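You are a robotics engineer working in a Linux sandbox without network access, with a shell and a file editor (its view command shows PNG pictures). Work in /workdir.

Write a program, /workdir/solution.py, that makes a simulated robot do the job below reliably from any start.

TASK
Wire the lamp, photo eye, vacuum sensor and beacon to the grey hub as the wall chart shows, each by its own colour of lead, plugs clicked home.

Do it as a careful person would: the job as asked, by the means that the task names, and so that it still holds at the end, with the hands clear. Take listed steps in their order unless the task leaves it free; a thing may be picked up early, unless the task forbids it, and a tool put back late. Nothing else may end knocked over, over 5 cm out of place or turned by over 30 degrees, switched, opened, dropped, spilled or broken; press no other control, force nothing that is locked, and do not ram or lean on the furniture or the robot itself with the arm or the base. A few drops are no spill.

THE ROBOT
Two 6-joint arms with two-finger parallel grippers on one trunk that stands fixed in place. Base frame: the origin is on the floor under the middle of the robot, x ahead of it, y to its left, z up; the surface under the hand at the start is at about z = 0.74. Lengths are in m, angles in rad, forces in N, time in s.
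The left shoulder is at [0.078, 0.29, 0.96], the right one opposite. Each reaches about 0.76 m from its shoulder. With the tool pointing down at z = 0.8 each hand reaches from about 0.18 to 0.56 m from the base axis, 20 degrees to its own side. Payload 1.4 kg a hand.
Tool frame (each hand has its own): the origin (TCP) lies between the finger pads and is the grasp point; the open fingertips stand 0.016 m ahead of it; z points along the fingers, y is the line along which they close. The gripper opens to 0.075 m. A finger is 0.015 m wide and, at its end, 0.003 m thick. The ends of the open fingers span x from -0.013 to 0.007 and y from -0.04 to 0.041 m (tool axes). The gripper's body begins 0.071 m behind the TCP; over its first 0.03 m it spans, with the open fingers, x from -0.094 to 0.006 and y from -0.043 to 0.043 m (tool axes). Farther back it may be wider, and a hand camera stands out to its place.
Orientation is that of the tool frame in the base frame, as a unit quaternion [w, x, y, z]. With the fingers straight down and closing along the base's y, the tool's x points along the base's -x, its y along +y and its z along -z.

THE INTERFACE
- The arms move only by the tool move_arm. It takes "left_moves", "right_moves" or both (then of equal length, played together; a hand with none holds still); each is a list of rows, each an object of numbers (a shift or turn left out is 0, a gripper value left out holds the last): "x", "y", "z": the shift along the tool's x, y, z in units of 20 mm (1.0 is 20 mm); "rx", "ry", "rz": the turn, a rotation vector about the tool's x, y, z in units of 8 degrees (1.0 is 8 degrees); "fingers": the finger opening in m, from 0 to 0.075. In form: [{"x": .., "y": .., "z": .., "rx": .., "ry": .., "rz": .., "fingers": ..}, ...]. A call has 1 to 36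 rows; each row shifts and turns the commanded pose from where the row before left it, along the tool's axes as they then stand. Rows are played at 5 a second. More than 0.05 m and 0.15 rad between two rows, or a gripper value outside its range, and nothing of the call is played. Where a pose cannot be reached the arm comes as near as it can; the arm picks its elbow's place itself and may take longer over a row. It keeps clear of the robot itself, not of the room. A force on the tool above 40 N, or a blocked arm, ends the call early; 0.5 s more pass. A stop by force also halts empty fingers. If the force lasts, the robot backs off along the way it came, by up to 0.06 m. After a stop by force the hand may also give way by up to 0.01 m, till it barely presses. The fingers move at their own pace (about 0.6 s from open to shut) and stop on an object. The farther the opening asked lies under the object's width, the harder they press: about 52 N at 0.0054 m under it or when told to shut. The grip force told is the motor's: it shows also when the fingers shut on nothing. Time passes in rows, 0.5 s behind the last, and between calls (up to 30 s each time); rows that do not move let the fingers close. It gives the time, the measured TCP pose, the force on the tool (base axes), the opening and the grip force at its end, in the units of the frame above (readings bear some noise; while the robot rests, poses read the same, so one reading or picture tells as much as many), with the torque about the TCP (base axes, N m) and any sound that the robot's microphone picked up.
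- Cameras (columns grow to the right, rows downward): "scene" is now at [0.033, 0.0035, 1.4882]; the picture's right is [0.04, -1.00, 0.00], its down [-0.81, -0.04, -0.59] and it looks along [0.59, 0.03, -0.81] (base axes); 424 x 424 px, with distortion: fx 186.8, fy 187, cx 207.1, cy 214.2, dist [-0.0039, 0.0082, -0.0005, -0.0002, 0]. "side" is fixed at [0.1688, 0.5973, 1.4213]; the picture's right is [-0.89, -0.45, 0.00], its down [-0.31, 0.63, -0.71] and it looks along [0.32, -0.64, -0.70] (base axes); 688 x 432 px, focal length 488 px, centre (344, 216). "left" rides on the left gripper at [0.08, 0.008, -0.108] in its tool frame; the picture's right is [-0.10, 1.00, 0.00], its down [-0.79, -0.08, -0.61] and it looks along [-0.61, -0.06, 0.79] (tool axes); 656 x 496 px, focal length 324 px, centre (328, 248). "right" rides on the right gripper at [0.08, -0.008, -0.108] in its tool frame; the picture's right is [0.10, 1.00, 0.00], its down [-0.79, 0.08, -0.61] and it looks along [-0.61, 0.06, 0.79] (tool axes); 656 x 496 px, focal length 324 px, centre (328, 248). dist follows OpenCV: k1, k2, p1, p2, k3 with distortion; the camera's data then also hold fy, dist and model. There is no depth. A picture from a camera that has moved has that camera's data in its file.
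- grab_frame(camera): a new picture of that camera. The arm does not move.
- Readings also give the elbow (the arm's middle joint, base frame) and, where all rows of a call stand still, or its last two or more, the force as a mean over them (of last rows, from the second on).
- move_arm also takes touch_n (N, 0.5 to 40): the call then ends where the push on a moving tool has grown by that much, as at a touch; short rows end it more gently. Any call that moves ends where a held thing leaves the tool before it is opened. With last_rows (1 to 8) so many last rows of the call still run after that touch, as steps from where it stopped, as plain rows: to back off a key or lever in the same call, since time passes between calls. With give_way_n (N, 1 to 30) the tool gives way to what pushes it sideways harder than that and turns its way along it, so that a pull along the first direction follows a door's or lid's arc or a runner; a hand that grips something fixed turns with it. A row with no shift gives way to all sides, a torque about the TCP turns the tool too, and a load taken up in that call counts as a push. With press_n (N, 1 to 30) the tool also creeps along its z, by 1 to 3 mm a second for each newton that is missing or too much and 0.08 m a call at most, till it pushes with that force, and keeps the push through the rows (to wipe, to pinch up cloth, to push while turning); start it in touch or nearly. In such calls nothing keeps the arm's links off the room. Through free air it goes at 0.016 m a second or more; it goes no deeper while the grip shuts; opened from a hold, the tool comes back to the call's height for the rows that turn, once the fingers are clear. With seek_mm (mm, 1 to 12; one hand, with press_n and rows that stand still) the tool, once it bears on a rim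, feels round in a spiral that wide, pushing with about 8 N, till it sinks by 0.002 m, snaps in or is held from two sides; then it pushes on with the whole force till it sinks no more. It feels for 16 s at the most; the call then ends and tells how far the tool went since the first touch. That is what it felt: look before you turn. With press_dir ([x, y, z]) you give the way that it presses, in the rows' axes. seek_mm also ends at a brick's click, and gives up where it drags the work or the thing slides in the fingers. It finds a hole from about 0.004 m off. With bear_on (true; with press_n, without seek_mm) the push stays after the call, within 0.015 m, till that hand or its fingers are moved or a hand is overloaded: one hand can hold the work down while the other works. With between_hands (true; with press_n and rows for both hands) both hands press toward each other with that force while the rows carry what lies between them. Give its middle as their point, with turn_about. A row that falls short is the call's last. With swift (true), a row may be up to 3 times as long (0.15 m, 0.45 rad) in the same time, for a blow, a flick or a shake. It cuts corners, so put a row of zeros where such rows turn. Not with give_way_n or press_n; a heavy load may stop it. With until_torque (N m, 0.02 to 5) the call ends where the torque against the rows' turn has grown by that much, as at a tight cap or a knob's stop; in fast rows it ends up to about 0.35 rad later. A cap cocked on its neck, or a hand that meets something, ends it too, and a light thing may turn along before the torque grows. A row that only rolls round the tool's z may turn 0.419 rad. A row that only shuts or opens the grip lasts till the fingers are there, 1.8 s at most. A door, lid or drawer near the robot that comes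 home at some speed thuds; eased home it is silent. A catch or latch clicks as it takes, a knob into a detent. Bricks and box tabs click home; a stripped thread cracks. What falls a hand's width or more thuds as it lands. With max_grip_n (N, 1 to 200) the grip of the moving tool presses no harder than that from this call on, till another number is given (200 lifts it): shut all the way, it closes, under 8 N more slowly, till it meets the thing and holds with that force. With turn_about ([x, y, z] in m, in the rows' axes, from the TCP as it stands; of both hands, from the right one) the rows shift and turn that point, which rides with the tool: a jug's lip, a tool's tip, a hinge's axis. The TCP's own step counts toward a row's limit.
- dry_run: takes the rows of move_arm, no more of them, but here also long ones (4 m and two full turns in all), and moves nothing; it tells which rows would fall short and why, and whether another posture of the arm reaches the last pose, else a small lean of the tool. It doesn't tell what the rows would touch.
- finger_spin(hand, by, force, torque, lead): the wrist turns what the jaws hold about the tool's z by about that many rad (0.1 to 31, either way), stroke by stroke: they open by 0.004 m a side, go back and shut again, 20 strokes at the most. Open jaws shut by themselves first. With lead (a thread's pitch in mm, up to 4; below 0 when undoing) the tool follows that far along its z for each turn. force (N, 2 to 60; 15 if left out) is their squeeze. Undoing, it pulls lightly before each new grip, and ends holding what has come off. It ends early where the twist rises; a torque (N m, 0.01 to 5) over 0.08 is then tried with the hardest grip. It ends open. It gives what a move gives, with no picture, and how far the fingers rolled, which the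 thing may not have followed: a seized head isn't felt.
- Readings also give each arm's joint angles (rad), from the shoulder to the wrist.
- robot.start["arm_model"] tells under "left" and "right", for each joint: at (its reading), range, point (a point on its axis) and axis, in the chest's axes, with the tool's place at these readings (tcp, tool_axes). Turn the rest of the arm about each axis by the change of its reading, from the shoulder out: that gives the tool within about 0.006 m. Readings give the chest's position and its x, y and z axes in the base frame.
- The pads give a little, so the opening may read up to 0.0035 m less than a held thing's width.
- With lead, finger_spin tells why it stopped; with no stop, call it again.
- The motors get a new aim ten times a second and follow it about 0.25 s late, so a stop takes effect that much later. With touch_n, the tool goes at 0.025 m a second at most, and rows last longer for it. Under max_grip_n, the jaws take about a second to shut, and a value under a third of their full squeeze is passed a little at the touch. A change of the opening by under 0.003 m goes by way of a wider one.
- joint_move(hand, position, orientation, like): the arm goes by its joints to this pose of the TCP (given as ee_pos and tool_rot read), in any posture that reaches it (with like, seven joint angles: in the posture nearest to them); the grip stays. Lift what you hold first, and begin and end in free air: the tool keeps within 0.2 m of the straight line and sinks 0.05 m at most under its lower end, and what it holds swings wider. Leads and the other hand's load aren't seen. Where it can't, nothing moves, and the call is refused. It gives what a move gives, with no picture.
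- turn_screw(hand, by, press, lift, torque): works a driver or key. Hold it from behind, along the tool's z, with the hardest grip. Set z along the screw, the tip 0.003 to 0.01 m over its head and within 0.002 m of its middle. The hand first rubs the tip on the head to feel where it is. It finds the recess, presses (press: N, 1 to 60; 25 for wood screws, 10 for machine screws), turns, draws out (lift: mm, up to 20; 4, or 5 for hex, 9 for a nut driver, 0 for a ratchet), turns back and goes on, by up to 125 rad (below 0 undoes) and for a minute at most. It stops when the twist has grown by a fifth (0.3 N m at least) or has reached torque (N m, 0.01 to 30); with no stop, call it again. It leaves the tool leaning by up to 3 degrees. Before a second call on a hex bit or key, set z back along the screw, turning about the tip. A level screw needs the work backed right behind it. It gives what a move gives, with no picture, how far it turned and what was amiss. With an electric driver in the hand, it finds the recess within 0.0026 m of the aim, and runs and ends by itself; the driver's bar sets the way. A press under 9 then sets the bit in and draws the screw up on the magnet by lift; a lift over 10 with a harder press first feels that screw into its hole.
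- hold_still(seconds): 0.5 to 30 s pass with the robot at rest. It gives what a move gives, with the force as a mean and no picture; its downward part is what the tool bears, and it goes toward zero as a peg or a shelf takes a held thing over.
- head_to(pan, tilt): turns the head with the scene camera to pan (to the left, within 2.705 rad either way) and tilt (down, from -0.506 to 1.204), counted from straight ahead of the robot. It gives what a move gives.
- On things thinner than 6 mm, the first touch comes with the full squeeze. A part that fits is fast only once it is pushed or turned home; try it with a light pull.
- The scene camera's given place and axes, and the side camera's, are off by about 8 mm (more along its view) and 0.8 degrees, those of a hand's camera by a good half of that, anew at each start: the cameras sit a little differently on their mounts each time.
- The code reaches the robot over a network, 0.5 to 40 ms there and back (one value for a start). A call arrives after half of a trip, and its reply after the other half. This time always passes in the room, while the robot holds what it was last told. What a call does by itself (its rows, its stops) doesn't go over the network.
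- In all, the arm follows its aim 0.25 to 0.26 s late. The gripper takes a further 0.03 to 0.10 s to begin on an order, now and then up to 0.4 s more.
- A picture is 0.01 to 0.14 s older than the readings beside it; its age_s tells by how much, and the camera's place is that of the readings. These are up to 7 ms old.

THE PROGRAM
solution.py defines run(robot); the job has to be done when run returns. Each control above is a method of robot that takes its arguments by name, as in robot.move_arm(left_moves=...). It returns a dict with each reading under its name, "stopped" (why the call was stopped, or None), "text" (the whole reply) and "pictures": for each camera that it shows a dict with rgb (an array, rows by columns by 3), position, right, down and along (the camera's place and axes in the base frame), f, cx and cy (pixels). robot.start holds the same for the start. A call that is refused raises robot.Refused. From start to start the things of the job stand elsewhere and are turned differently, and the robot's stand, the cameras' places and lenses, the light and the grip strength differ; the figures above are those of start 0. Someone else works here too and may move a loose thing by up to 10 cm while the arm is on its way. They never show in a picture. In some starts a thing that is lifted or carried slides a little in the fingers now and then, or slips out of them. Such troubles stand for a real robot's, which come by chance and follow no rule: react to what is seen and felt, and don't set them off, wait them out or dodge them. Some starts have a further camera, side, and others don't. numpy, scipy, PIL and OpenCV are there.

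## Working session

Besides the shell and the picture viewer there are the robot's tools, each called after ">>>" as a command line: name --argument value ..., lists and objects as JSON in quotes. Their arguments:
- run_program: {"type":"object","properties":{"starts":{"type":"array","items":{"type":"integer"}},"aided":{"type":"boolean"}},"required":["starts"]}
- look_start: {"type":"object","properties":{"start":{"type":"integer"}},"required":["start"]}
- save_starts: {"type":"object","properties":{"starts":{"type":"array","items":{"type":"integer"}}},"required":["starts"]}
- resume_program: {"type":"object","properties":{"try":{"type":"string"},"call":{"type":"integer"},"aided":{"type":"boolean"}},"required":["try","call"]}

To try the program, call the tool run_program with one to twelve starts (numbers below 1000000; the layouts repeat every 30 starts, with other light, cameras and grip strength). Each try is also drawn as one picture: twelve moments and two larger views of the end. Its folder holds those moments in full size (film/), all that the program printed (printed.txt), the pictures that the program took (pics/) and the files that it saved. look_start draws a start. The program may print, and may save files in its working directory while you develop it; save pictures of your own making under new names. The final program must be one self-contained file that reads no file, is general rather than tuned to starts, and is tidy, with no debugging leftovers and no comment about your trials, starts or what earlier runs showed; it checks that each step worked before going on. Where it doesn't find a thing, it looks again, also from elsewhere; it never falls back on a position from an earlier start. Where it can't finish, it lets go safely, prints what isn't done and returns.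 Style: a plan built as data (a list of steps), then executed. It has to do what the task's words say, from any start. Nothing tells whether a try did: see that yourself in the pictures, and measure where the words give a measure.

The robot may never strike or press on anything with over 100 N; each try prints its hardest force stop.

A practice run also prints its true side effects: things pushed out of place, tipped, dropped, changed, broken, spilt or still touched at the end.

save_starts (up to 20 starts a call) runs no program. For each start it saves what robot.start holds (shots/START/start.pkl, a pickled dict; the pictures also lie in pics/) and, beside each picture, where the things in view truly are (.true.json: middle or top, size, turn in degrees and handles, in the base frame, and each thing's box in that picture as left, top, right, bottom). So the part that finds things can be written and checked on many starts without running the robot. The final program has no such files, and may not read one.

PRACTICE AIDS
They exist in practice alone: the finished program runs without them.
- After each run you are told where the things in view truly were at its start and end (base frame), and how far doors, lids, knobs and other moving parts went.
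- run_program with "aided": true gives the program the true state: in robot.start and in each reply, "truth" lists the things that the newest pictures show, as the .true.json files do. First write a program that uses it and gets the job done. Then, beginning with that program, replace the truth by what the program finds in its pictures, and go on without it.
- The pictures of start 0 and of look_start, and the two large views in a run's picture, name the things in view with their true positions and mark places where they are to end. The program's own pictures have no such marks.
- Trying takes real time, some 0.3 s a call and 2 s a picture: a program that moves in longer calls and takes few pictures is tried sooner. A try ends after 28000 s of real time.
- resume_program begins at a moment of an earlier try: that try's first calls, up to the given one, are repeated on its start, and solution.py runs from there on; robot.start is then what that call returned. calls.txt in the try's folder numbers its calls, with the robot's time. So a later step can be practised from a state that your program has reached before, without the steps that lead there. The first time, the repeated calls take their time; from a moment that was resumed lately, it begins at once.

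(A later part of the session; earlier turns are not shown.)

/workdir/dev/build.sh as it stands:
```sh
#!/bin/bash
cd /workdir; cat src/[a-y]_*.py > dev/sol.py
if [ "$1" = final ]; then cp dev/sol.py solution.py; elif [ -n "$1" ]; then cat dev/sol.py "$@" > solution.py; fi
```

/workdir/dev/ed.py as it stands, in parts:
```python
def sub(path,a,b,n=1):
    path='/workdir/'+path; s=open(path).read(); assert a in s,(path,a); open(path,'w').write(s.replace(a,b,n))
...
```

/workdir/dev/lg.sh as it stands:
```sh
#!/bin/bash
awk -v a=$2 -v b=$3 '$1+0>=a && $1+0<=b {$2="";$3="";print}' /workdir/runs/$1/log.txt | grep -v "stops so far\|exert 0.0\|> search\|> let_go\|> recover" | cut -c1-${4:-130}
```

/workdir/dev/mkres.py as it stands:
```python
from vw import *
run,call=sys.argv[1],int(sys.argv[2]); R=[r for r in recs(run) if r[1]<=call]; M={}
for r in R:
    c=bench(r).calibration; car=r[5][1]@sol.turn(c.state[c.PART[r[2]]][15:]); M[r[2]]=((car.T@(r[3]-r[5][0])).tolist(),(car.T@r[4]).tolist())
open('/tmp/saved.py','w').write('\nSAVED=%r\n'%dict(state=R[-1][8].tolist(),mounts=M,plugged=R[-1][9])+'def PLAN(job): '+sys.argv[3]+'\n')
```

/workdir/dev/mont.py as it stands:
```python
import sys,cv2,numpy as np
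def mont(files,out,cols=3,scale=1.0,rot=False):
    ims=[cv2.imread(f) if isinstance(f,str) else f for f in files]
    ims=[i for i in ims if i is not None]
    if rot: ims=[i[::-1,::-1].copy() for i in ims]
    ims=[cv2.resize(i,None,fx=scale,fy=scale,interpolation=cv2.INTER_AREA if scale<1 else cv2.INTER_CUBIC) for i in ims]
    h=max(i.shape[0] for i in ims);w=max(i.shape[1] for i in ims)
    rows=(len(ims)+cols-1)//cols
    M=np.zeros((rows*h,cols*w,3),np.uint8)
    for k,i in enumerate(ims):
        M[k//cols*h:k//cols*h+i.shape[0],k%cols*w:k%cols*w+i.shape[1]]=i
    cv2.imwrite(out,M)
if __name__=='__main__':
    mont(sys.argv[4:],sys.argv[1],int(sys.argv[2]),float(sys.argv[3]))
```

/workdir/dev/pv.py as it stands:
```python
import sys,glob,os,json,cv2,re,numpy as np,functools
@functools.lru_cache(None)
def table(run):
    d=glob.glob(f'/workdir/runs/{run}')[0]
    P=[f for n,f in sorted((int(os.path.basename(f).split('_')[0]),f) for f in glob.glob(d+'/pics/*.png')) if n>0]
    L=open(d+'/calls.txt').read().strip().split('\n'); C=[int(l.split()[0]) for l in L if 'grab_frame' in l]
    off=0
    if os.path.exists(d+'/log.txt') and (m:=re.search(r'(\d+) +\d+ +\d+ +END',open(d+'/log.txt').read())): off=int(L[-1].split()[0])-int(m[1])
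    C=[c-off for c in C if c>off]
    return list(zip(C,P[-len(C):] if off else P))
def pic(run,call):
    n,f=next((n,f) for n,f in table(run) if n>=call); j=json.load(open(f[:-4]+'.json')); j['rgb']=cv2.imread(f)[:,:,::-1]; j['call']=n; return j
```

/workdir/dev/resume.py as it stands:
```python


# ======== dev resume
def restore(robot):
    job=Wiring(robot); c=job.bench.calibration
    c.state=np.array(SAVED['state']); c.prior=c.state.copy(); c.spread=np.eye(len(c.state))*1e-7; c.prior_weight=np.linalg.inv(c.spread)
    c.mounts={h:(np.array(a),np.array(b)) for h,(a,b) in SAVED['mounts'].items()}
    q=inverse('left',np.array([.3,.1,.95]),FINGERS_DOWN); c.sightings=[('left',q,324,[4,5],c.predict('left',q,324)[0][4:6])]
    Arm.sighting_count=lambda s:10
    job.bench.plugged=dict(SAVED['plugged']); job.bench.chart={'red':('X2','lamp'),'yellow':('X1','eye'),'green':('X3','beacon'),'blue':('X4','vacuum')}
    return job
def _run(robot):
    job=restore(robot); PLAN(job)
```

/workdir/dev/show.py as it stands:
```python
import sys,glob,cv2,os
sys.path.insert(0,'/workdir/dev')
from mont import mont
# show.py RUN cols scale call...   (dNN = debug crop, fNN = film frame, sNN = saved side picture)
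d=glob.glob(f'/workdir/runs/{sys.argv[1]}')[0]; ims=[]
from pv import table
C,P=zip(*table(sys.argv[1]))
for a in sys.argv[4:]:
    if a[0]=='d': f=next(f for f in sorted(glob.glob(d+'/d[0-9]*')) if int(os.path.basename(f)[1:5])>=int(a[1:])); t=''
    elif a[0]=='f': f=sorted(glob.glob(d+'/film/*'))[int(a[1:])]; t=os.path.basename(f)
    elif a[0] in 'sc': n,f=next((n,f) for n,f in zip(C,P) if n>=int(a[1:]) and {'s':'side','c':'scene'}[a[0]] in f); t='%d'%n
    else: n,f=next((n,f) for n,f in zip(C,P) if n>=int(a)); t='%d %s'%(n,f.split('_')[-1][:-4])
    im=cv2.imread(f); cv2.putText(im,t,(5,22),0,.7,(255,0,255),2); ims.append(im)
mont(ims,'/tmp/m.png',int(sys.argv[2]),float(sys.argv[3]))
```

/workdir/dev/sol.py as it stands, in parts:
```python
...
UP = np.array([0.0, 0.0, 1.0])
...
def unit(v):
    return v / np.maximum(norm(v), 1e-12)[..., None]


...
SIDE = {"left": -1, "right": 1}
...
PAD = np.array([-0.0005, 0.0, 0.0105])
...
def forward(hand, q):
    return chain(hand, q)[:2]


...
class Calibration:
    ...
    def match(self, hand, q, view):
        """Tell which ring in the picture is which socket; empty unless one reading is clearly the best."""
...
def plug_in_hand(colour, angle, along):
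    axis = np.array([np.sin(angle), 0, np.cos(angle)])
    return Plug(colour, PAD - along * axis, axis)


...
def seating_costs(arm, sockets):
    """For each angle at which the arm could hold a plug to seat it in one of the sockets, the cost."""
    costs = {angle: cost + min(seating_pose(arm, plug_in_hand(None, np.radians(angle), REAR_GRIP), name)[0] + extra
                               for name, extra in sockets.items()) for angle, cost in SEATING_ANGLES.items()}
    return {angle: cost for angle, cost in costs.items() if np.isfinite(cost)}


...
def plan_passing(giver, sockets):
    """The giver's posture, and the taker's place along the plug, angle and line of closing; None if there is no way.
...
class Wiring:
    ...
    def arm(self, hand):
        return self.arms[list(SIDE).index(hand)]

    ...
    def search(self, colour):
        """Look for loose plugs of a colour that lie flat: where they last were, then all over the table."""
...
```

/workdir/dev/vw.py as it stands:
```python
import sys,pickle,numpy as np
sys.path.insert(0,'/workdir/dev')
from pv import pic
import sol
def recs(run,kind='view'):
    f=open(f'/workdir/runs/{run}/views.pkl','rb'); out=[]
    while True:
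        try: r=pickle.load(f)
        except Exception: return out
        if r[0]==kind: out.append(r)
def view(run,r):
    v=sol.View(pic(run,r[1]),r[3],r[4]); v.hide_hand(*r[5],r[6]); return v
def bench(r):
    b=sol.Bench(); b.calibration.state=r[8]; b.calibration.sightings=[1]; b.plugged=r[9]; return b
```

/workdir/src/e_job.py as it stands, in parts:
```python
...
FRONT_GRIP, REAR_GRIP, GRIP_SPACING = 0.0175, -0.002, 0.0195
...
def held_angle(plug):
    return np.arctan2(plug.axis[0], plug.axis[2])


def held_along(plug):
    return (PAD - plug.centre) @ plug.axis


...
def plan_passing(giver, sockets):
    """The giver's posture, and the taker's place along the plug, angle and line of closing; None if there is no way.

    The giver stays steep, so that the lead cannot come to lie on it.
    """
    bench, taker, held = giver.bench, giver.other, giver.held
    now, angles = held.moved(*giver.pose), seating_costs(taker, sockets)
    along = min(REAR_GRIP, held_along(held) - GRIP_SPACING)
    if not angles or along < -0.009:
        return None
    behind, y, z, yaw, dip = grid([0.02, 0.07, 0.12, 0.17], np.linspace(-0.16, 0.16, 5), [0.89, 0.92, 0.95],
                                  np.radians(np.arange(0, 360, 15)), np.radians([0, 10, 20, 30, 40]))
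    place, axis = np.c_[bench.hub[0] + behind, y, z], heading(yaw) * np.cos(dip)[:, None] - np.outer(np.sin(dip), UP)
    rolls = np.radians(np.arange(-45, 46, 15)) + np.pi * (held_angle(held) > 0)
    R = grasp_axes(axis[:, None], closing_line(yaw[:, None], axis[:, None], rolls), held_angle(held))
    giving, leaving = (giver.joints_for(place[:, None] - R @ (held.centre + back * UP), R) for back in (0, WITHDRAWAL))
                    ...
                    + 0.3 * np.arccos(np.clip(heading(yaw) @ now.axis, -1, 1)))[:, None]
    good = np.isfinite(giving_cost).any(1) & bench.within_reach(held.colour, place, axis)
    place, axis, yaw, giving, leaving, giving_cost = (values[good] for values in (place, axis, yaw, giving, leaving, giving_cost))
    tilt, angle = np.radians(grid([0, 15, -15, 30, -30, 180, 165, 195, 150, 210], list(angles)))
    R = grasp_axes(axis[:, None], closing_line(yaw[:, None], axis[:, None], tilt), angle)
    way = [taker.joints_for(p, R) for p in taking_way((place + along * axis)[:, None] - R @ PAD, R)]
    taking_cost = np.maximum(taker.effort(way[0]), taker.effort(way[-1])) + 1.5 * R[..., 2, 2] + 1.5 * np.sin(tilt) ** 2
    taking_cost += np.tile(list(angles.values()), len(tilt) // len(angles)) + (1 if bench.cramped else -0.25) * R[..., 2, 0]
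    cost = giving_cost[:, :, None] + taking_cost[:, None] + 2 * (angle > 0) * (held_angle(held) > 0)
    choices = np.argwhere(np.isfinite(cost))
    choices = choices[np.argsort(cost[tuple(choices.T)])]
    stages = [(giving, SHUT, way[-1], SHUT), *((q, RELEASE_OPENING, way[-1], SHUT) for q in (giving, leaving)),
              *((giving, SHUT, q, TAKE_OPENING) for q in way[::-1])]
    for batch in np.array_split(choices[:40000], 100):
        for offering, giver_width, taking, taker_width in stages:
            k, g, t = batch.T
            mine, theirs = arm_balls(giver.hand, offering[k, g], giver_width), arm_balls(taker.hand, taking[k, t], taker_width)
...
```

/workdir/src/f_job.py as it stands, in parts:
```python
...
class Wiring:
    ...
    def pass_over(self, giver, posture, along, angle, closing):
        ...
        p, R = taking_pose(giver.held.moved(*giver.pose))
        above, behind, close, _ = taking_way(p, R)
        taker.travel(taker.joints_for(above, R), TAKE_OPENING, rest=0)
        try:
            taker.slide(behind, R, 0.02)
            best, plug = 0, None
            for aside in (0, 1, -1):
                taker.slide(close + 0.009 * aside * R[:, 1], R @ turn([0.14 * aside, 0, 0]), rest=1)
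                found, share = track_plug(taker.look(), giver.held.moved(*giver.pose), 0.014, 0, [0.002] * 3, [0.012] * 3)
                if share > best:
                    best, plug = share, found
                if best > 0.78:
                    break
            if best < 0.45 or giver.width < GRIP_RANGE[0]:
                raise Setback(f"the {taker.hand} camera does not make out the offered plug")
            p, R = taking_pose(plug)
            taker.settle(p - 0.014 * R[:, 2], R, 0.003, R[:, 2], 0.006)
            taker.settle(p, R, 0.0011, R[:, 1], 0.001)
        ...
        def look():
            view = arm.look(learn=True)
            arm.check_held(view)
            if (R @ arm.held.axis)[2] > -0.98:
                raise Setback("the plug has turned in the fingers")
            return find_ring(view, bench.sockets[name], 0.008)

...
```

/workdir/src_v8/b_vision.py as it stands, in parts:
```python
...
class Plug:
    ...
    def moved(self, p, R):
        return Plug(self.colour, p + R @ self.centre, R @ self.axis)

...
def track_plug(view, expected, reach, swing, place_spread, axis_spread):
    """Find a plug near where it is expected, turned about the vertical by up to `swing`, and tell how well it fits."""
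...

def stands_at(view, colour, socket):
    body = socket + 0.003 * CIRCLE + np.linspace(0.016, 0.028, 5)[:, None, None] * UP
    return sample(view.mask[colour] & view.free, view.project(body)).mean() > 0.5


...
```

View /tmp/m.png

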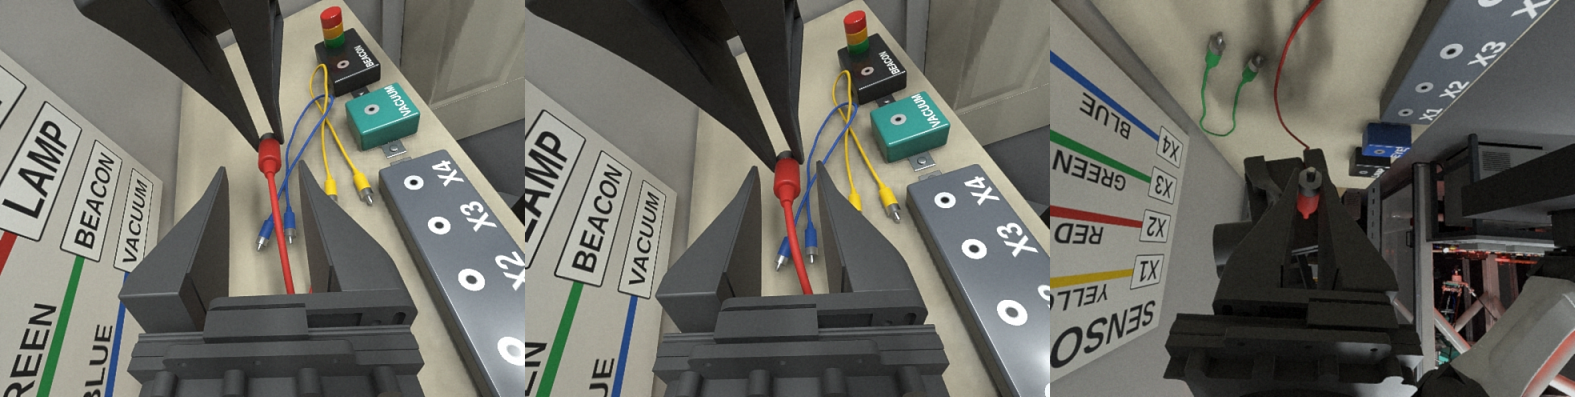

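```bash
cd /workdir/dev; cat > ho.py <<'E'
import sys,glob,re,numpy as np,collections
import sol
from sol import *
rows=[]
for d in sorted(sum((glob.glob('/workdir/runs/'+a) for a in sys.argv[1:]),[])):
    W=np.loadtxt(d+'/wrench.txt'); st=None; ha=0
    for l in open(d+'/log.txt'):
        m=re.match(r'\s*(\d+)\s+(\d+)\s+(\d+)\s+(.*)',l)
        if not m: continue
        n=int(m[1]); w=m[4].split()
        if w[0]=='held' and w[2]=='a': ha=float(w[3])
        if w[0]=='>': st=None
        if w[:2]==['>','pass_over']: st=float(re.search(r'\] (\S+) (\S+) \[',m[4])[2])
        if w[0]=='grip' and st is not None:
            x=W[W[:,0]==n][0]; R=forward(w[1],x[[2,3,5,6,7,8]])[1]
            rows.append((d.split('/')[-1],n,w[1],ha,np.degrees(st),float(w[3]),R[2,0],R[2,1],R[2,2])); st=None
if __name__=='__main__':
    for r in rows:
        if not 10.5<r[5]<15: print('%s %d %s giver %.0f taker %.0f w %.1f xz %.2f yz %.2f zz %.2f'%r)
    C=collections.defaultdict(lambda:[0,0])
    for r in rows: c=C[(r[3]>0,bool(r[6]>0),round(np.degrees(np.arcsin(-r[8]))/10)*10,bool(abs(r[7])>.15))]; c[0]+=1; c[1]+=not 10.5<r[5]<15
    print('giver+, cam up, dip, tilted: n, bad'); [print(k,v) for k,v in sorted(C.items())]
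E
python3 ho.py '037*' '040*' '042*'
```

```text
037_start33 203 right giver 98 taker 15 w 23.4 xz -0.91 yz -0.02 zz -0.42
037_start37 190 right giver 110 taker 0 w 20.5 xz -0.96 yz -0.02 zz -0.29
037_start37 242 right giver 97 taker 30 w 23.6 xz -0.99 yz 0.00 zz -0.10
037_start45 307 right giver 99 taker 15 w 22.1 xz -0.91 yz 0.04 zz -0.41
037_start51 191 right giver 99 taker 30 w 24.5 xz -0.99 yz 0.06 zz -0.16
037_start51 241 right giver -89 taker 30 w 16.4 xz -0.99 yz 0.06 zz -0.13
037_start51 305 right giver 114 taker 15 w 23.4 xz -1.00 yz 0.05 zz -0.06
037_start51 331 right giver 113 taker 15 w 18.9 xz -1.00 yz 0.05 zz -0.07
037_start51 351 right giver 113 taker 15 w 15.4 xz -1.00 yz 0.05 zz -0.07
037_start51 707 right giver -91 taker 0 w 16.4 xz -0.75 yz 0.26 zz -0.60
037_start56 211 right giver 111 taker 0 w 21.0 xz -0.94 yz -0.06 zz -0.34
040_start81 187 right giver 110 taker 0 w 22.7 xz -0.94 yz 0.04 zz -0.33
040_start81 209 right giver 110 taker 0 w 22.3 xz -0.94 yz 0.05 zz -0.34
040_start81 230 right giver 110 taker 0 w 22.3 xz -0.88 yz 0.04 zz -0.48
040_start81 270 right giver 112 taker 0 w 20.7 xz -0.94 yz 0.04 zz -0.34
040_start81 292 right giver 112 taker 0 w 20.7 xz -0.88 yz 0.04 zz -0.48
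042_start180 214 right giver 112 taker 0 w 22.0 xz -0.95 yz -0.04 zz -0.32
042_start185 217 right giver 112 taker 0 w 20.9 xz -0.95 yz -0.02 zz -0.31
042_start189 217 right giver 111 taker 0 w 20.8 xz -0.94 yz 0.02 zz -0.33
042_start193 204 right giver 111 taker 0 w 22.4 xz -0.96 yz 0.05 zz -0.29
042_start193 226 right giver 111 taker 0 w 21.2 xz -0.95 yz 0.05 zz -0.30
042_start200 209 right giver 110 taker 0 w 21.6 xz -0.93 yz 0.15 zz -0.32
042_start200 234 right giver 110 taker 0 w 22.3 xz -0.93 yz 0.17 zz -0.32
042_start202 288 right giver 112 taker -8 w 21.1 xz -0.89 yz 0.06 zz -0.46
042_start202 477 left giver 112 taker 0 w 32.6 xz 0.91 yz -0.26 zz -0.31
042_start202 498 left giver 112 taker 0 w 32.4 xz 0.91 yz -0.26 zz -0.33
042_start202 519 left giver 112 taker 0 w 32.4 xz 0.91 yz -0.27 zz -0.32
042_start205 92 left giver 112 taker 0 w 32.0 xz 0.89 yz -0.32 zz -0.33
giver+, cam up, dip, tilted: n, bad
(False, False, 10, False) [3, 1]
(False, False, 20, False) [14, 0]
(False, False, 20, True) [5, 0]
(False, False, 30, False) [49, 0]
(False, False, 30, True) [20, 0]
(False, False, 40, False) [6, 0]
(False, False, 40, True) [36, 1]
(False, False, 50, True) [1, 0]
(False, True, 20, True) [1, 0]
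(False, True, 40, True) [5, 0]
(False, True, 50, True) [1, 0]
(True, False, 0, False) [3, 3]
(True, False, 10, False) [7, 2]
(True, False, 20, False) [100, 12]
(True, False, 20, True) [6, 2]
(True, False, 30, False) [22, 3]
(True, False, 40, False) [1, 0]
(True, True, 20, False) [11, 0]
(True, True, 20, True) [5, 4]
(True, True, 30, False) [6, 0]
(True, True, 30, True) [2, 0]
```

```bash
cd /workdir/dev; python3 mkres.py 042_start193 204 "[job.arms[0].robot.grab_frame(camera=c) for c in ('left','right')]; [L(a.hand,a.pose) for a in job.arms]; side()"; cd ..; dev/build.sh dev/hook.py dev/resume.py /tmp/saved.py; dev/lg.sh 042_start193 190 232 | cut -c1-110
```

```text
190   fit share 0.50 moved [-0.4 0.2 0.4]
190   fit share 0.56 moved [-0.6 0.4 -0.4] SLID
190   held left a 111.2 s 17.2 off 2.4 w 13.2
190   > pass_over left [ 0.631 0.7 1.184 0.781 1.011 -0.8 ] -0.002 0.000 [-1. 0. 0.]
192   fit share 0.56 moved [-0.3 0.2 0.2]
192   fit share 0.56 moved [-0.4 0.4 -0.5] SLID
192   held left a 111.1 s 17.1 off 2.1 w 13.2
196   fit share 0.57 moved [-1.1 -3.8 -0.1]
198   fit share 0.83 moved [-0.5 7.1 1.2]
204   grip right w 22.4 F [-0.3 0.7 0.6] at [ 0.443 -0.084 0.916] z [-0. 0.95 -0.3 ]
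208   grip right w 21.2 F [ 0.1 0.6 -1.2] at [ 0.443 -0.089 0.916] z [ 0. 0.95 -0.31]
211   > pass_over left [ 0.632 0.7 1.065 0.901 1.011 -0.8 ] -0.002 0.000 [-1. 0. 0.]
214   fit share 0.56 moved [-0.1 0.1 0.1]
214   fit share 0.62 moved [-0.2 0.3 -0.7] SLID
214   held left a 111.0 s 17.2 off 2.3 w 12.8
218   fit share 0.69 moved [-1.2 -6.3 0.1]
220   fit share 0.69 moved [-0.6 4.2 1.2]
222   fit share 0.91 moved [-1.1 5.4 1.4]
226   grip right w 21.2 F [ 1.9 -0.6 0.5] at [ 0.442 -0.085 0.944] z [-0.01 0.95 -0.32]
231   grip right w 12.8 F [ 1.4 -0. 0.1] at [ 0.443 -0.09 0.944] z [-0. 0.95 -0.32]
```

>>> resume_program --try "042_start193" --call 204

```text
start 193: the program ran to its end; ended at 308 s after 2 calls; force stops 0; side effects: yellow lead b is still touched; picture: runs/044_start193/film.png
truly, at the start (base frame, m): yellow lead middle [0.442, -0.29, 0.742]; yellow plug middle [0.44, -0.155, 0.747], turned -7.0 degrees; yellow plug middle [0.399, -0.162, 0.747], turned -93.0 degrees; red lead middle [0.395, 0.098, 0.742]; red plug middle [0.418, -0.035, 0.747], turned 160.0 degrees; red plug middle [0.376, -0.036, 0.747], turned 18.0 degrees; green lead middle [0.471, 0.2, 0.742]; green plug middle [0.526, 0.077, 0.747], turned -173.0 degrees; green plug middle [0.485, 0.066, 0.747], turned 37.0 degrees; blue lead middle [0.541, -0.228, 0.742]; blue plug middle [0.526, -0.094, 0.747], turned 3.0 degrees; blue plug middle [0.485, -0.105, 0.747], turned -154.0 degrees
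truly, at the end (base frame, m): yellow lead middle [0.447, -0.146, 0.798]; yellow plug middle [0.455, 0.019, 0.747], turned 5.0 degrees; yellow plug middle [0.44, -0.083, 0.913], turned 97.0 degrees; red lead middle [0.319, 0.129, 0.824]; red plug middle [0.325, -0.005, 0.788], turned 166.0 degrees; red plug middle [0.325, 0.27, 0.796], turned -120.0 degrees; green lead middle [0.472, 0.201, 0.742]; green plug middle [0.526, 0.077, 0.747], turned 171.0 degrees; green plug middle [0.489, 0.068, 0.747], turned 137.0 degrees; blue lead middle [0.541, -0.228, 0.742]; blue plug middle [0.526, -0.094, 0.747], turned 3.0 degrees; blue plug middle [0.485, -0.105, 0.747], turned -154.0 degrees
```

```bash
cd /workdir/dev; head -6 ../runs/044*/log.txt; python3 - <<'E'
import glob,cv2
from mont import mont
from pv import table
T=dict(table('042_start193'))
F=sorted(glob.glob('../runs/044_start193/pics/*.png'))
mont([cv2.imread(f) for f in [T[198]]+[f for f in F if 'right' in f][-1:]+[f for f in F if 'left' in f][-1:]],'/tmp/m.png',3,.8)
E
```

```text
   2     0   181  left (array([ 0.4427, -0.055 ,  0.9154]), array([[-0.0144,  0.9999, -0.0086],
       [ 0.7686,  0.0056, -0.6397],
       [-0.6396, -0.0158, -0.7686]]))
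   2     0   181  right (array([ 0.4425, -0.0843,  0.9157]), array([[ 0.0029, -1.    , -0.001 ],
       [-0.3049, -0.0018,  0.9524],
       [-0.9524, -0.0024, -0.3049]]))
```

View /tmp/m.png

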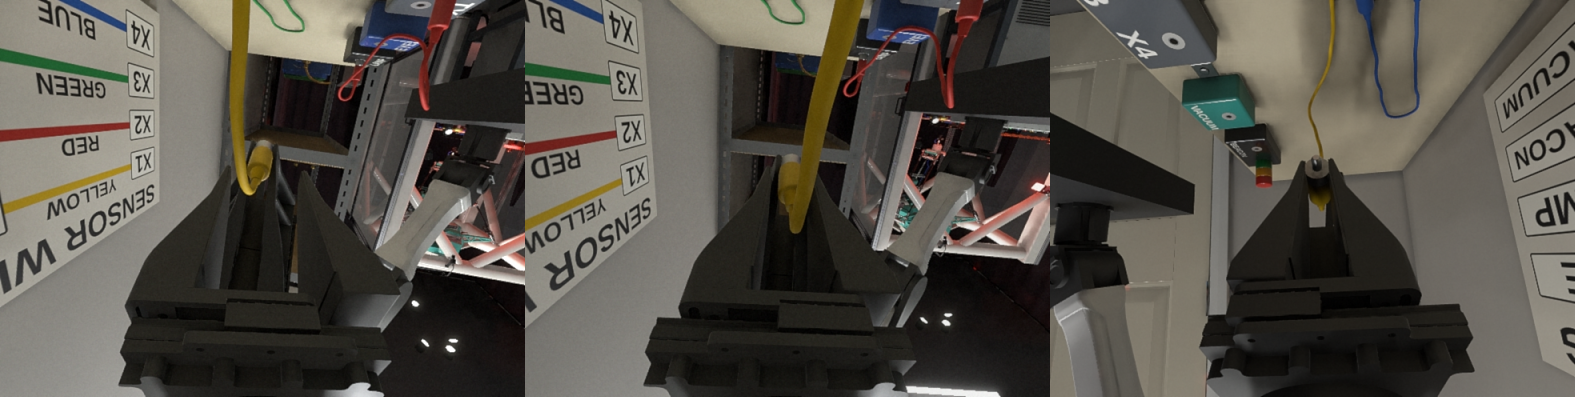

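```bash
cd /workdir/dev; cat > ho2.py <<'E'
import sys,glob,re,numpy as np,collections
from sol import *
from vw import recs
rows=[]
for d in sorted(sum((glob.glob('/workdir/runs/'+a) for a in sys.argv[1:]),[])):
    run=d.split('/')[-1]; F=recs(run,'fit'); st=None; cur=None
    for l in open(d+'/log.txt'):
        m=re.match(r'\s*(\d+)\s+(\d+)\s+(\d+)\s+(.*)',l)
        if not m: continue
        n=int(m[1]); w=m[4].split()
        if w[0]=='held' and w[2]=='a':
            ha=float(w[3]); last=n
            if cur and cur[2]==w[1] and len(cur)==9: cur+=[float(w[5]),float(w[7])]
        if w[0]=='>': st=None
        if w[:2]==['>','pass_over']: st=1; cur=None
        if w[0]=='grip' and st:
            f=max((f for f in F if last<f[1]<n),key=lambda f:f[4]); dv=(f[3]['centre']-f[2]['centre'])*1000; ax=f[2]['axis']
            cur=[run,n,w[1],f[2]['colour'],ha>0,float(w[3]),f[4],dv@ax,dv@unit(UP-ax*ax[2])]; rows.append(cur); st=None
for key in sorted({(r[3],r[4]) for r in rows}):
    for ok in (1,0):
        R=[r for r in rows if (r[3],r[4])==key and (r[5]<15)==ok]
        if R: print(key,'ok' if ok else 'BAD',len(R),'fwd',np.percentile([r[7] for r in R],[0,10,50,90,100]).round(1),'up',np.percentile([r[8] for r in R],[0,50,100]).round(1),'s',np.percentile([r[9] for r in R if len(r)>9] or [0],[0,50,100]).round(1))
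for r in rows:
    if r[7]>3.5 or r[3]=='yellow' and r[4]: print(*[round(x,1) if isinstance(x,float) else x for x in r])
E
python3 ho2.py '040*' '042*'; python3 show.py 042_start193 4 0.7 d196 d198 d218 d222
```

```text
('blue', False) ok 19 fwd [-6.  -5.5 -3.2 -2.  -0.2] up [-3.4 -1.8  1.8] s [-5.  -3.3 -0.3]
('blue', True) ok 27 fwd [-9.3 -8.6 -5.9 -0.1  3.7] up [-4.9 -3.3 -0.2] s [-7.2 -3.5 -0.6]
('green', False) ok 34 fwd [-6.2 -4.7 -3.  -0.2  0.5] up [-4.7 -2.1  1.4] s [-5.  -2.7 -0.1]
('green', True) ok 15 fwd [-7.  -6.3 -3.2  0.1  1.1] up [-7.2 -4.7 -0.8] s [-6.6 -1.8 -0.4]
('red', False) ok 7 fwd [-5.  -4.6 -2.8 -2.4 -2.1] up [-3.4 -1.4 -0.6] s [-5.2 -3.2 -2.4]
('red', True) ok 41 fwd [-4.5 -3.  -1.4  1.1  2. ] up [-17.1  -2.1   1.3] s [-7.8 -3.4 -0.2]
('red', True) BAD 1 fwd [1.7 1.7 1.7 1.7 1.7] up [-2.1 -2.1 -2.1] s [0. 0. 0.]
('yellow', False) ok 33 fwd [-6.5 -4.3 -2.1  0.5  1.7] up [-3.3 -0.5  4.2] s [-5.8 -2.9  0.9]
('yellow', True) ok 11 fwd [-2.4 -0.9  1.3  4.3  5.4] up [-5.5 -0.1  3.5] s [-5.6 -2.5  0.5]
('yellow', True) BAD 16 fwd [2.7 3.9 5.8 7.8 8. ] up [-3.6  2.5  4. ] s [-5.6 -3.6 -1.8]
040_start151 193 right yellow True 13.0 0.8 2.1 3.5 -2.6 1.3
040_start40 507 left yellow True 13.1 0.8 5.4 -5.5 -5.6 -0.4
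040_start42 551 left yellow True 13.0 0.7 -0.5 -3.1 -1.4 1.1
040_start67 194 right yellow True 12.9 0.8 2.2 2.7 -4.2 0.6
040_start81 187 right yellow True 22.7 1.0 7.5 4.0
040_start81 209 right yellow True 22.3 1.0 8.0 3.1
040_start81 230 right yellow True 22.3 1.0 8.0 3.1
040_start81 270 right yellow True 20.7 0.8 6.1 2.0
040_start81 292 right yellow True 20.7 0.8 5.1 1.8 -5.6 -1.9
040_start88 335 right blue True 13.0 1.0 3.7 -0.2 -1.5 -0.2
042_start180 214 right yellow True 22.0 0.8 2.7 2.4 -1.8 -0.5
042_start180 314 left yellow True 13.0 0.6 -0.9 -0.1 -3.4 0.2
042_start185 217 right yellow True 20.9 0.9 5.5 1.0 -2.7 -0.8
042_start188 198 right yellow True 12.8 0.8 0.3 1.2 0.5 -0.7
042_start189 217 right yellow True 20.8 0.9 3.7 2.7 -4.4 0.3
042_start193 204 right yellow True 22.4 0.8 6.4 3.4
042_start193 226 right yellow True 21.2 0.9 4.6 3.1 -3.6 0.9
042_start198 198 right yellow True 12.8 0.7 1.9 1.5 -3.3 0.5
042_start200 209 right yellow True 21.6 1.0 5.6 2.5
042_start200 234 right yellow True 22.3 1.0 5.3 3.8
042_start200 257 right yellow True 13.0 0.8 1.3 1.5 -2.0 0.1
042_start200 329 left yellow True 12.7 0.8 -2.4 -2.0 -2.5 0.1
042_start202 288 right yellow True 21.1 0.8 4.2 1.2 -3.5 0.0
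042_start202 477 left yellow True 32.6 1.0 7.0 -3.5
042_start202 498 left yellow True 32.4 1.0 6.4 -2.8
042_start202 519 left yellow True 32.4 1.0 6.3 -3.6
042_start205 268 left yellow True 13.1 1.0 0.6 -0.1 0.0 0.7
042_start205 337 left yellow True 12.9 0.8 4.3 -2.7 -2.2 0.9
```

View /tmp/m.png

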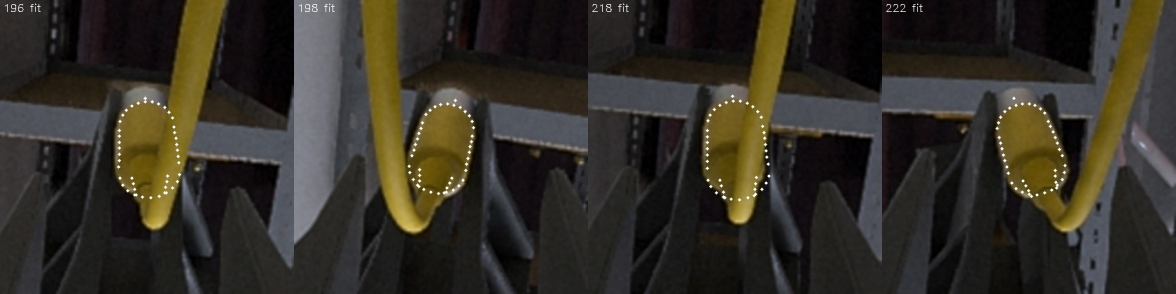

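```bash
cd /workdir/dev; cat > ho3.py <<'E'
import sys,glob,re,numpy as np,collections,pickle
from sol import *
from vw import recs
np.set_printoptions(precision=1,suppress=True)
rows=[]
for d in sorted(sum((glob.glob('/workdir/runs/'+a) for a in sys.argv[1:]),[])):
    run=d.split('/')[-1]; F=recs(run,'fit'); V={r[1]:r for r in recs(run)}; st=None; cur=None; snap=False
    for l in open(d+'/log.txt'):
        m=re.match(r'\s*(\d+)\s+(\d+)\s+(\d+)\s+(.*)',l)
        if not m: continue
        n=int(m[1]); w=m[4].split()
        if w[0]=='held' and w[2]=='a': ha=float(w[3]); last=n
        if w[0]=='>': st=None
        if w[:2]==['>','pick']: cur=None
        if w[:2]==['>','pass_over']: st=1; cur=None
        def dep(f): v=V[f[1]]; s=unit(f[3]['centre']-v[3]); dv=(f[3]['centre']-f[2]['centre'])*1000; y=v[5][1][:,1]; return dv@s,dv@unit(np.cross(y,s)),dv@y
        if w[0]=='grip' and st:
            f=max((f for f in F if last<f[1]<n),key=lambda f:f[4]); g=[x for x in F if x[1]==last][0]
            cur=dict(run=run,n=n,col=f[2]['colour'],pos=ha>0,h=dep(f),g=dep(g),pushes=0) if float(w[3])<15 else None; st=None; snap=False
        if 'snap' in l: snap=True
        if cur and w[0]=='exert':
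            cur['pushes']+=w[1]=='-11.0'
            if w[1]=='0.0' and snap:
                pin=np.array(re.search(r'pin \[(.*?)\]',l)[1].split(),float); f=[x for x in F if x[1]==last][0]; v=V[last]; s=unit(f[3]['centre']-v[3]); y=v[5][1][:,1]
                cur.update(c=dep(f),e=(pin@s,pin@unit(np.cross(y,s)),pin@y),et=pin@v[5][1]); rows.append(cur); cur=None
for key in sorted({(r['col'],r['pos']) for r in rows})+[0]:
    R=[r for r in rows if key in (0,(r['col'],r['pos']))]; A={k:np.array([r[k] for r in R]) for k in ('h','g','c','e','et','pushes')}
    print(key,len(R),*['%s %s~%s'%(k,np.median(A[k],0),A[k].std(0)) for k in ('h','c','e')],'more',(A['pushes']>1).sum())
print('err tool',A['et'].mean(0),A['et'].std(0)); X=np.c_[A['h'][:,0],A['c'][:,0],np.ones(len(R))]; b=np.linalg.lstsq(X,A['e'][:,0],rcond=None)[0]; print(b.round(2).tolist(),(A['e'][:,0]-X@b).std())
for r in rows:
    if r['pushes']>1: print(r['run'],r['n'],r['col'],r['pushes'],np.array(r['h']),np.array(r['c']),r['et'])
E
python3 ho3.py '040*' '042*'
```

```text
('blue', False) 19 h [-3.4  0.2  0.3]~[1.5 1.  1.7] c [ 1.2 -0.3  0. ]~[0.9 0.9 0.1] e [-0.1  0.1 -0.1]~[1.7 0.6 0.4] more 0
('blue', True) 27 h [-6.7 -0.   1.5]~[3.7 1.3 2. ] c [ 1.7 -0.4 -0.1]~[1.5 0.6 0.2] e [-1.6 -0.5 -0.1]~[1.8 0.8 0.5] more 0
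('green', False) 34 h [-3.7  0.4 -0.8]~[1.8 1.4 1.7] c [0.3 0.2 0. ]~[0.9 0.8 0.1] e [ 0.1 -0.   0.5]~[1.1 0.6 0.6] more 2
('green', True) 15 h [-3.9  1.4 -0.6]~[2.6 1.9 2.2] c [0.3 0.2 0. ]~[0.9 0.7 0.1] e [0.4 0.3 0. ]~[1.7 0.4 1.1] more 2
('red', False) 7 h [-3.3 -0.4 -1.2]~[1.1 1.2 2.4] c [ 1.3  0.1 -0. ]~[1.1 0.9 0.1] e [0.2 0.  0.8]~[1.7 0.6 0.6] more 1
('red', True) 40 h [-1.8  1.  -1.1]~[1.8 1.4 1.8] c [ 0.8  0.3 -0. ]~[0.9 1.  0.1] e [ 1.3  0.3 -0.1]~[1.4 0.6 0.7] more 4
('yellow', False) 33 h [-1.8 -0.4  1.3]~[2.  1.5 2.9] c [ 0.   0.5 -0. ]~[1.3 0.9 0.1] e [2.  0.7 0.5]~[1.6 0.8 0.7] more 4
('yellow', True) 11 h [ 2.6 -0.4  0.3]~[2.9 1.3 2.3] c [ 0.3 -0.9  0.1]~[1.2 0.9 0.2] e [ 1.1  0.9 -0.1]~[2.6 1.2 0.8] more 2
0 186 h [-3.   0.3 -0.1]~[2.9 1.6 2.3] c [0.7 0.1 0. ]~[1.2 0.9 0.1] e [0.5 0.3 0.2]~[1.9 0.9 0.7] more 15
err tool [0.1 0.1 0.4] [1.  0.7 1.9]
[0.45, 0.24, 1.46] 1.5247726598392362
040_start101 298 yellow 3 [-2.2 -0.6 -0.9] [-0.4  0.  -0.2] [0.4 0.6 3.4]
040_start67 280 yellow 3 [-5.3  0.5  0.6] [-0.3  1.   0.1] [0.8 0.9 0.8]
040_start88 144 red 2 [-1.8 -0.5 -4.6] [ 2.5  1.4 -0.1] [-2.   0.8  1.5]
040_start89 261 yellow 2 [-0.1 -0.3  1.7] [-2.5  1.1 -0. ] [-1.1  0.1  1.7]
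042_start180 95 red 2 [-0.7  3.  -1.6] [ 1.3 -0.2 -0.1] [0.4 0.3 2. ]
042_start180 314 yellow 4 [-0.5 -0.3 -1.7] [1.3 0.3 0.1] [ 5.6 -0.3 -1.9]
042_start185 151 red 2 [-4.5  2.6 -2. ] [0.5 0.9 0.1] [1.  1.3 0.7]
042_start185 281 yellow 2 [-4.2  0.1 -0.3] [ 0.1 -0.2 -0. ] [ 1.   0.1 -3.5]
042_start185 446 green 3 [-5.3  0.9 -2.5] [0.7 0.1 0.1] [ 1.2 -1.   0.4]
042_start188 95 red 2 [-3.   0.8  1.1] [ 2.1  0.1 -0.1] [-0.6 -0.7  1.7]
042_start189 160 red 2 [-2.2  1.2 -1.2] [ 0.9  0.6 -0.1] [-0.1 -0.7  1.6]
042_start189 518 green 2 [-5.7 -0.3  0.9] [ 1.9 -0.3  0.1] [-0.7  0.8  0.6]
042_start193 446 green 3 [-6.4  2.6  0. ] [-0.   0.4 -0.1] [ 2.  -1.5 -2.3]
042_start193 526 green 2 [-4.9  0.9  1.1] [ 1.9 -0.6  0.2] [-0.7  0.1  0.6]
042_start198 198 yellow 2 [ 2.7 -0.3  1.5] [ 0.4 -0.9  0.1] [-0.8 -1.9  2.2]
```

```bash
cd /workdir/dev; cat > l2.py <<'E'
import sys,time
from vw import *
from sol import *
class Rb:
    def __init__(s,run,call):
        W=np.loadtxt(f'../runs/{run}/wrench.txt'); s.start={'time':0}
        for h,sd in SIDE.items():
            w=W[(W[:,1]==sd)&(W[:,0]<=call)][-1]; p,R=forward(h,w[[2,3,5,6,7,8]]); x,y,z,ww=Rotation.from_matrix(R).as_quat()
            s.start.update({h+'_ee_pos':p,h+'_tool_rot':[ww,x,y,z],h+'_width':w[-1],h+'_force':[0,0,0]})
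def state(run,call):
    job=Wiring(Rb(run,call)); r=[r for r in recs(run) if r[1]<=call][-1]; b=job.bench
    b.calibration.state=r[8]; b.calibration.sightings=[('left',)]*9+[('right',)]*9; b.plugged=r[9]
    b.chart={'red':('X2','lamp'),'yellow':('X1','eye'),'green':('X3','beacon'),'blue':('X4','vacuum')}
    return job
if __name__=='__main__':
    job=state('042_start202',400); a=job.arm('right'); print(seating_costs(a.other,{'eye':0}))
    for ang,s,off in ((108.8,17.8,-2.3),(108.9,14.9,-.8),(111,17.5,0),(111,17.5,-2.5),(109,17.5,2),(105,17.5,0)):
        h=plug_in_hand('yellow',np.radians(ang),s/1000); h.centre=h.centre+off/1000*np.cross(h.axis,[0,1,0]); a.held=h; out=[]
        for sp in (.0195,.0215,.0235):
            sol.GRIP_SPACING=sp; t=time.time(); r=plan_passing(a,{'eye':0}); out.append((r and round(np.degrees(r[2])),round(time.time()-t,1)))
        print(ang,s,round(1000*np.cross(h.axis,PAD-h.centre)[1],1),out)
E
python3 l2.py
```

```text
{0: np.float64(-0.051104525367754505), -8: np.float64(0.24994670980658487), 15: np.float64(0.9628724817642681), -15: np.float64(0.7575029308652781), -28: np.float64(1.7125879706046694), -40: np.float64(2.3409853571956325)}
108.8 17.8 -2.3 [(None, 5.0), (0, 0.6), (0, 0.7)]
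108.9 14.9 -0.8 [(None, 4.3), (0, 0.6), (0, 0.6)]
111 17.5 0.0 [(None, 4.3), (0, 0.6), (0, 0.7)]
111 17.5 -2.5 [(None, 4.6), (0, 0.6), (0, 0.7)]
109 17.5 2.0 [(0, 0.5), (0, 0.7), (0, 0.7)]
105 17.5 0.0 [(None, 4.5), (0, 0.5), (0, 0.6)]
```

```bash
cd /workdir/dev; cat > e.py <<'E'
from ed import *
sub('src/e_job.py','held_along(held) - GRIP_SPACING)','held_along(held) - GRIP_SPACING - 0.002 * (held_angle(held) > 0))')
sub('src/e_job.py','''    cost = giving_cost[:, :, None]''','''    taking_cost += 4 * abs(np.sin(tilt)) * (R[..., 2, 0] > 0.85)
    cost = giving_cost[:, :, None]''')
sub('src/f_job.py','''                found, share = track_plug(taker.look(), giver.held.moved(*giver.pose), 0.014, 0, [0.002] * 3, [0.012] * 3)
''','''                found, share = find_offered(taker.look(), giver.held.moved(*giver.pose))
''')
sub('src/b_vision.py','''def stands_at(''','''def find_offered(view, expected):
    """Find a plug in the other hand. Its distance is known better than its size in the picture tells it."""
    plug, share = track_plug(view, expected, 0.014, 0, [0.002] * 3, [0.012] * 3)
    sight = unit(plug.centre - view.place)
    farther = (plug.centre - expected.centre) @ sight
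    return Plug(plug.colour, plug.centre + (np.clip(farther, -0.004, 0) - farther) * sight, plug.axis), share


def stands_at(''')
E
python3 e.py; cd ..; dev/lg.sh 042_start188 400 416; dev/lg.sh 042_start200 268 280; dev/lg.sh 042_start200 500 565 | grep -v "seen\|fit"; cd dev;  python3 show.py 042_start200 3 0.8 1116 1120 1124
```

```text
402   grip right w 12.8 F [ 1.4 1. -0.3] at [ 0.331 -0.124 0.809] z [-0.5 0.62 -0.6 ]
407   grip right w 12.8 F [ 1.2 0.7 -0.6] at [ 0.331 -0.124 0.809] z [-0.49 0.63 -0.6 ]
408   twisted F [-4.2 -0.6 0.3] T [0.03, 0.05, -0.06] lag 1.2
411   TEXT ['right hand out of reach, approached as far as the arm can: row 1 (row 1: joint 4 at its end (1 is at the shoulder); s
411   > connect green X3 beacon
411   > pick green {'X3': 0, 'beacon': 5}
412   anchor right lag 4.9 moved [-0.9 0.3 -0.4]
414   seen gg [ 0.494 -0.03 0.746] yaw -92 [ 0.512 -0.036 0.746] yaw -94
414   > drag green
416   seen gg [ 0.494 -0.03 0.745] yaw -92 [ 0.512 -0.036 0.746] yaw -93
416   grasp right cost 1.6 s 0.0 open 22 a -70 roll 0 [ 0.495 -0.009 0.744]
270   exert -11.0 F [-0. 0.6 9.2] pin [ 0.8 -1.1 2.7] tilt 0.4
271   TEXT ['heard: snap']
271   exert -20.0 F [ 0.1 1.8 18.9] pin [ 1.1 -2. -2.9] tilt 0.6
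272   > twist right -41
273   twisted F [-3.4 -6.2 0. ] T [-0.01, 0.0, 0.05] lag 0.8
276   TEXT ['right hand out of reach, approached as far as the arm can: row 4 (row 4: joint 4 at its end (1 is at the shoulder); s
276   > pick yellow {'eye': 5}
277   anchor right lag 8.1 moved [-0.5 0.1 -2.5]
279   seen rrybb [ 0.394 -0.052 0.744] yaw -147
505   grip right w 12.9 F [-0.9 0.2 -0.4] at [0.443 0.067 0.917] z [-0.27 0.91 -0.32]
508   > seat right X2 .
512   held right a -0.7 s -2.2 off 2.1 w 12.9
514   held right a -0.6 s -2.4 off 2.3 w 12.9
518   exert -11.0 F [ 0.2 -0.2 8.9] pin [-0.4 -0. 3.3] tilt 0.1
519   TEXT ['heard: snap']
519   exert -20.0 F [-0.4 0.6 17.6] pin [-0.1 -1. -2.3] tilt 0.3
523   > pick red {'lamp': 5}
524   anchor right lag 9.7 moved [ 0.8 -0.1 -0.2]
526   > drag red
528   grasp right cost 3.6 s 0.0 open 13 a -90 roll 0 [ 0.342 -0.1 0.744]
535   grip right w 0.0 F [-1.8 -1.2 5.1] at [ 0.341 -0.1 0.758] z [-0. -0. -1.]
540   draw [ 1.2 -2. -2.4] right 5 of 5 at [ 0.427 -0.081 0.815] x [-0.94 -0.34 -0.01] F [-4.9 -2.7 -0.4]
544   > pick red {'lamp': 5}
546   > drag red
548   grasp right cost 3.4 s 0.0 open 13 a -90 roll -16 [ 0.26 -0.069 0.744]
554   grip right w 0.0 F [-1.4 -0.1 2.5] at [ 0.256 -0.071 0.754] z [ 0.27 0. -0.96]
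558   draw [38.5 18.6 -4.9] right 3 of 5 at [ 0.338 -0.026 0.806] x [ 0.03 -1. 0.09] F [-10.8 -6.3 4.6]
560   TEXT ['heard: pop']
562   > pick red {'lamp': 5}
564   > drag red
```

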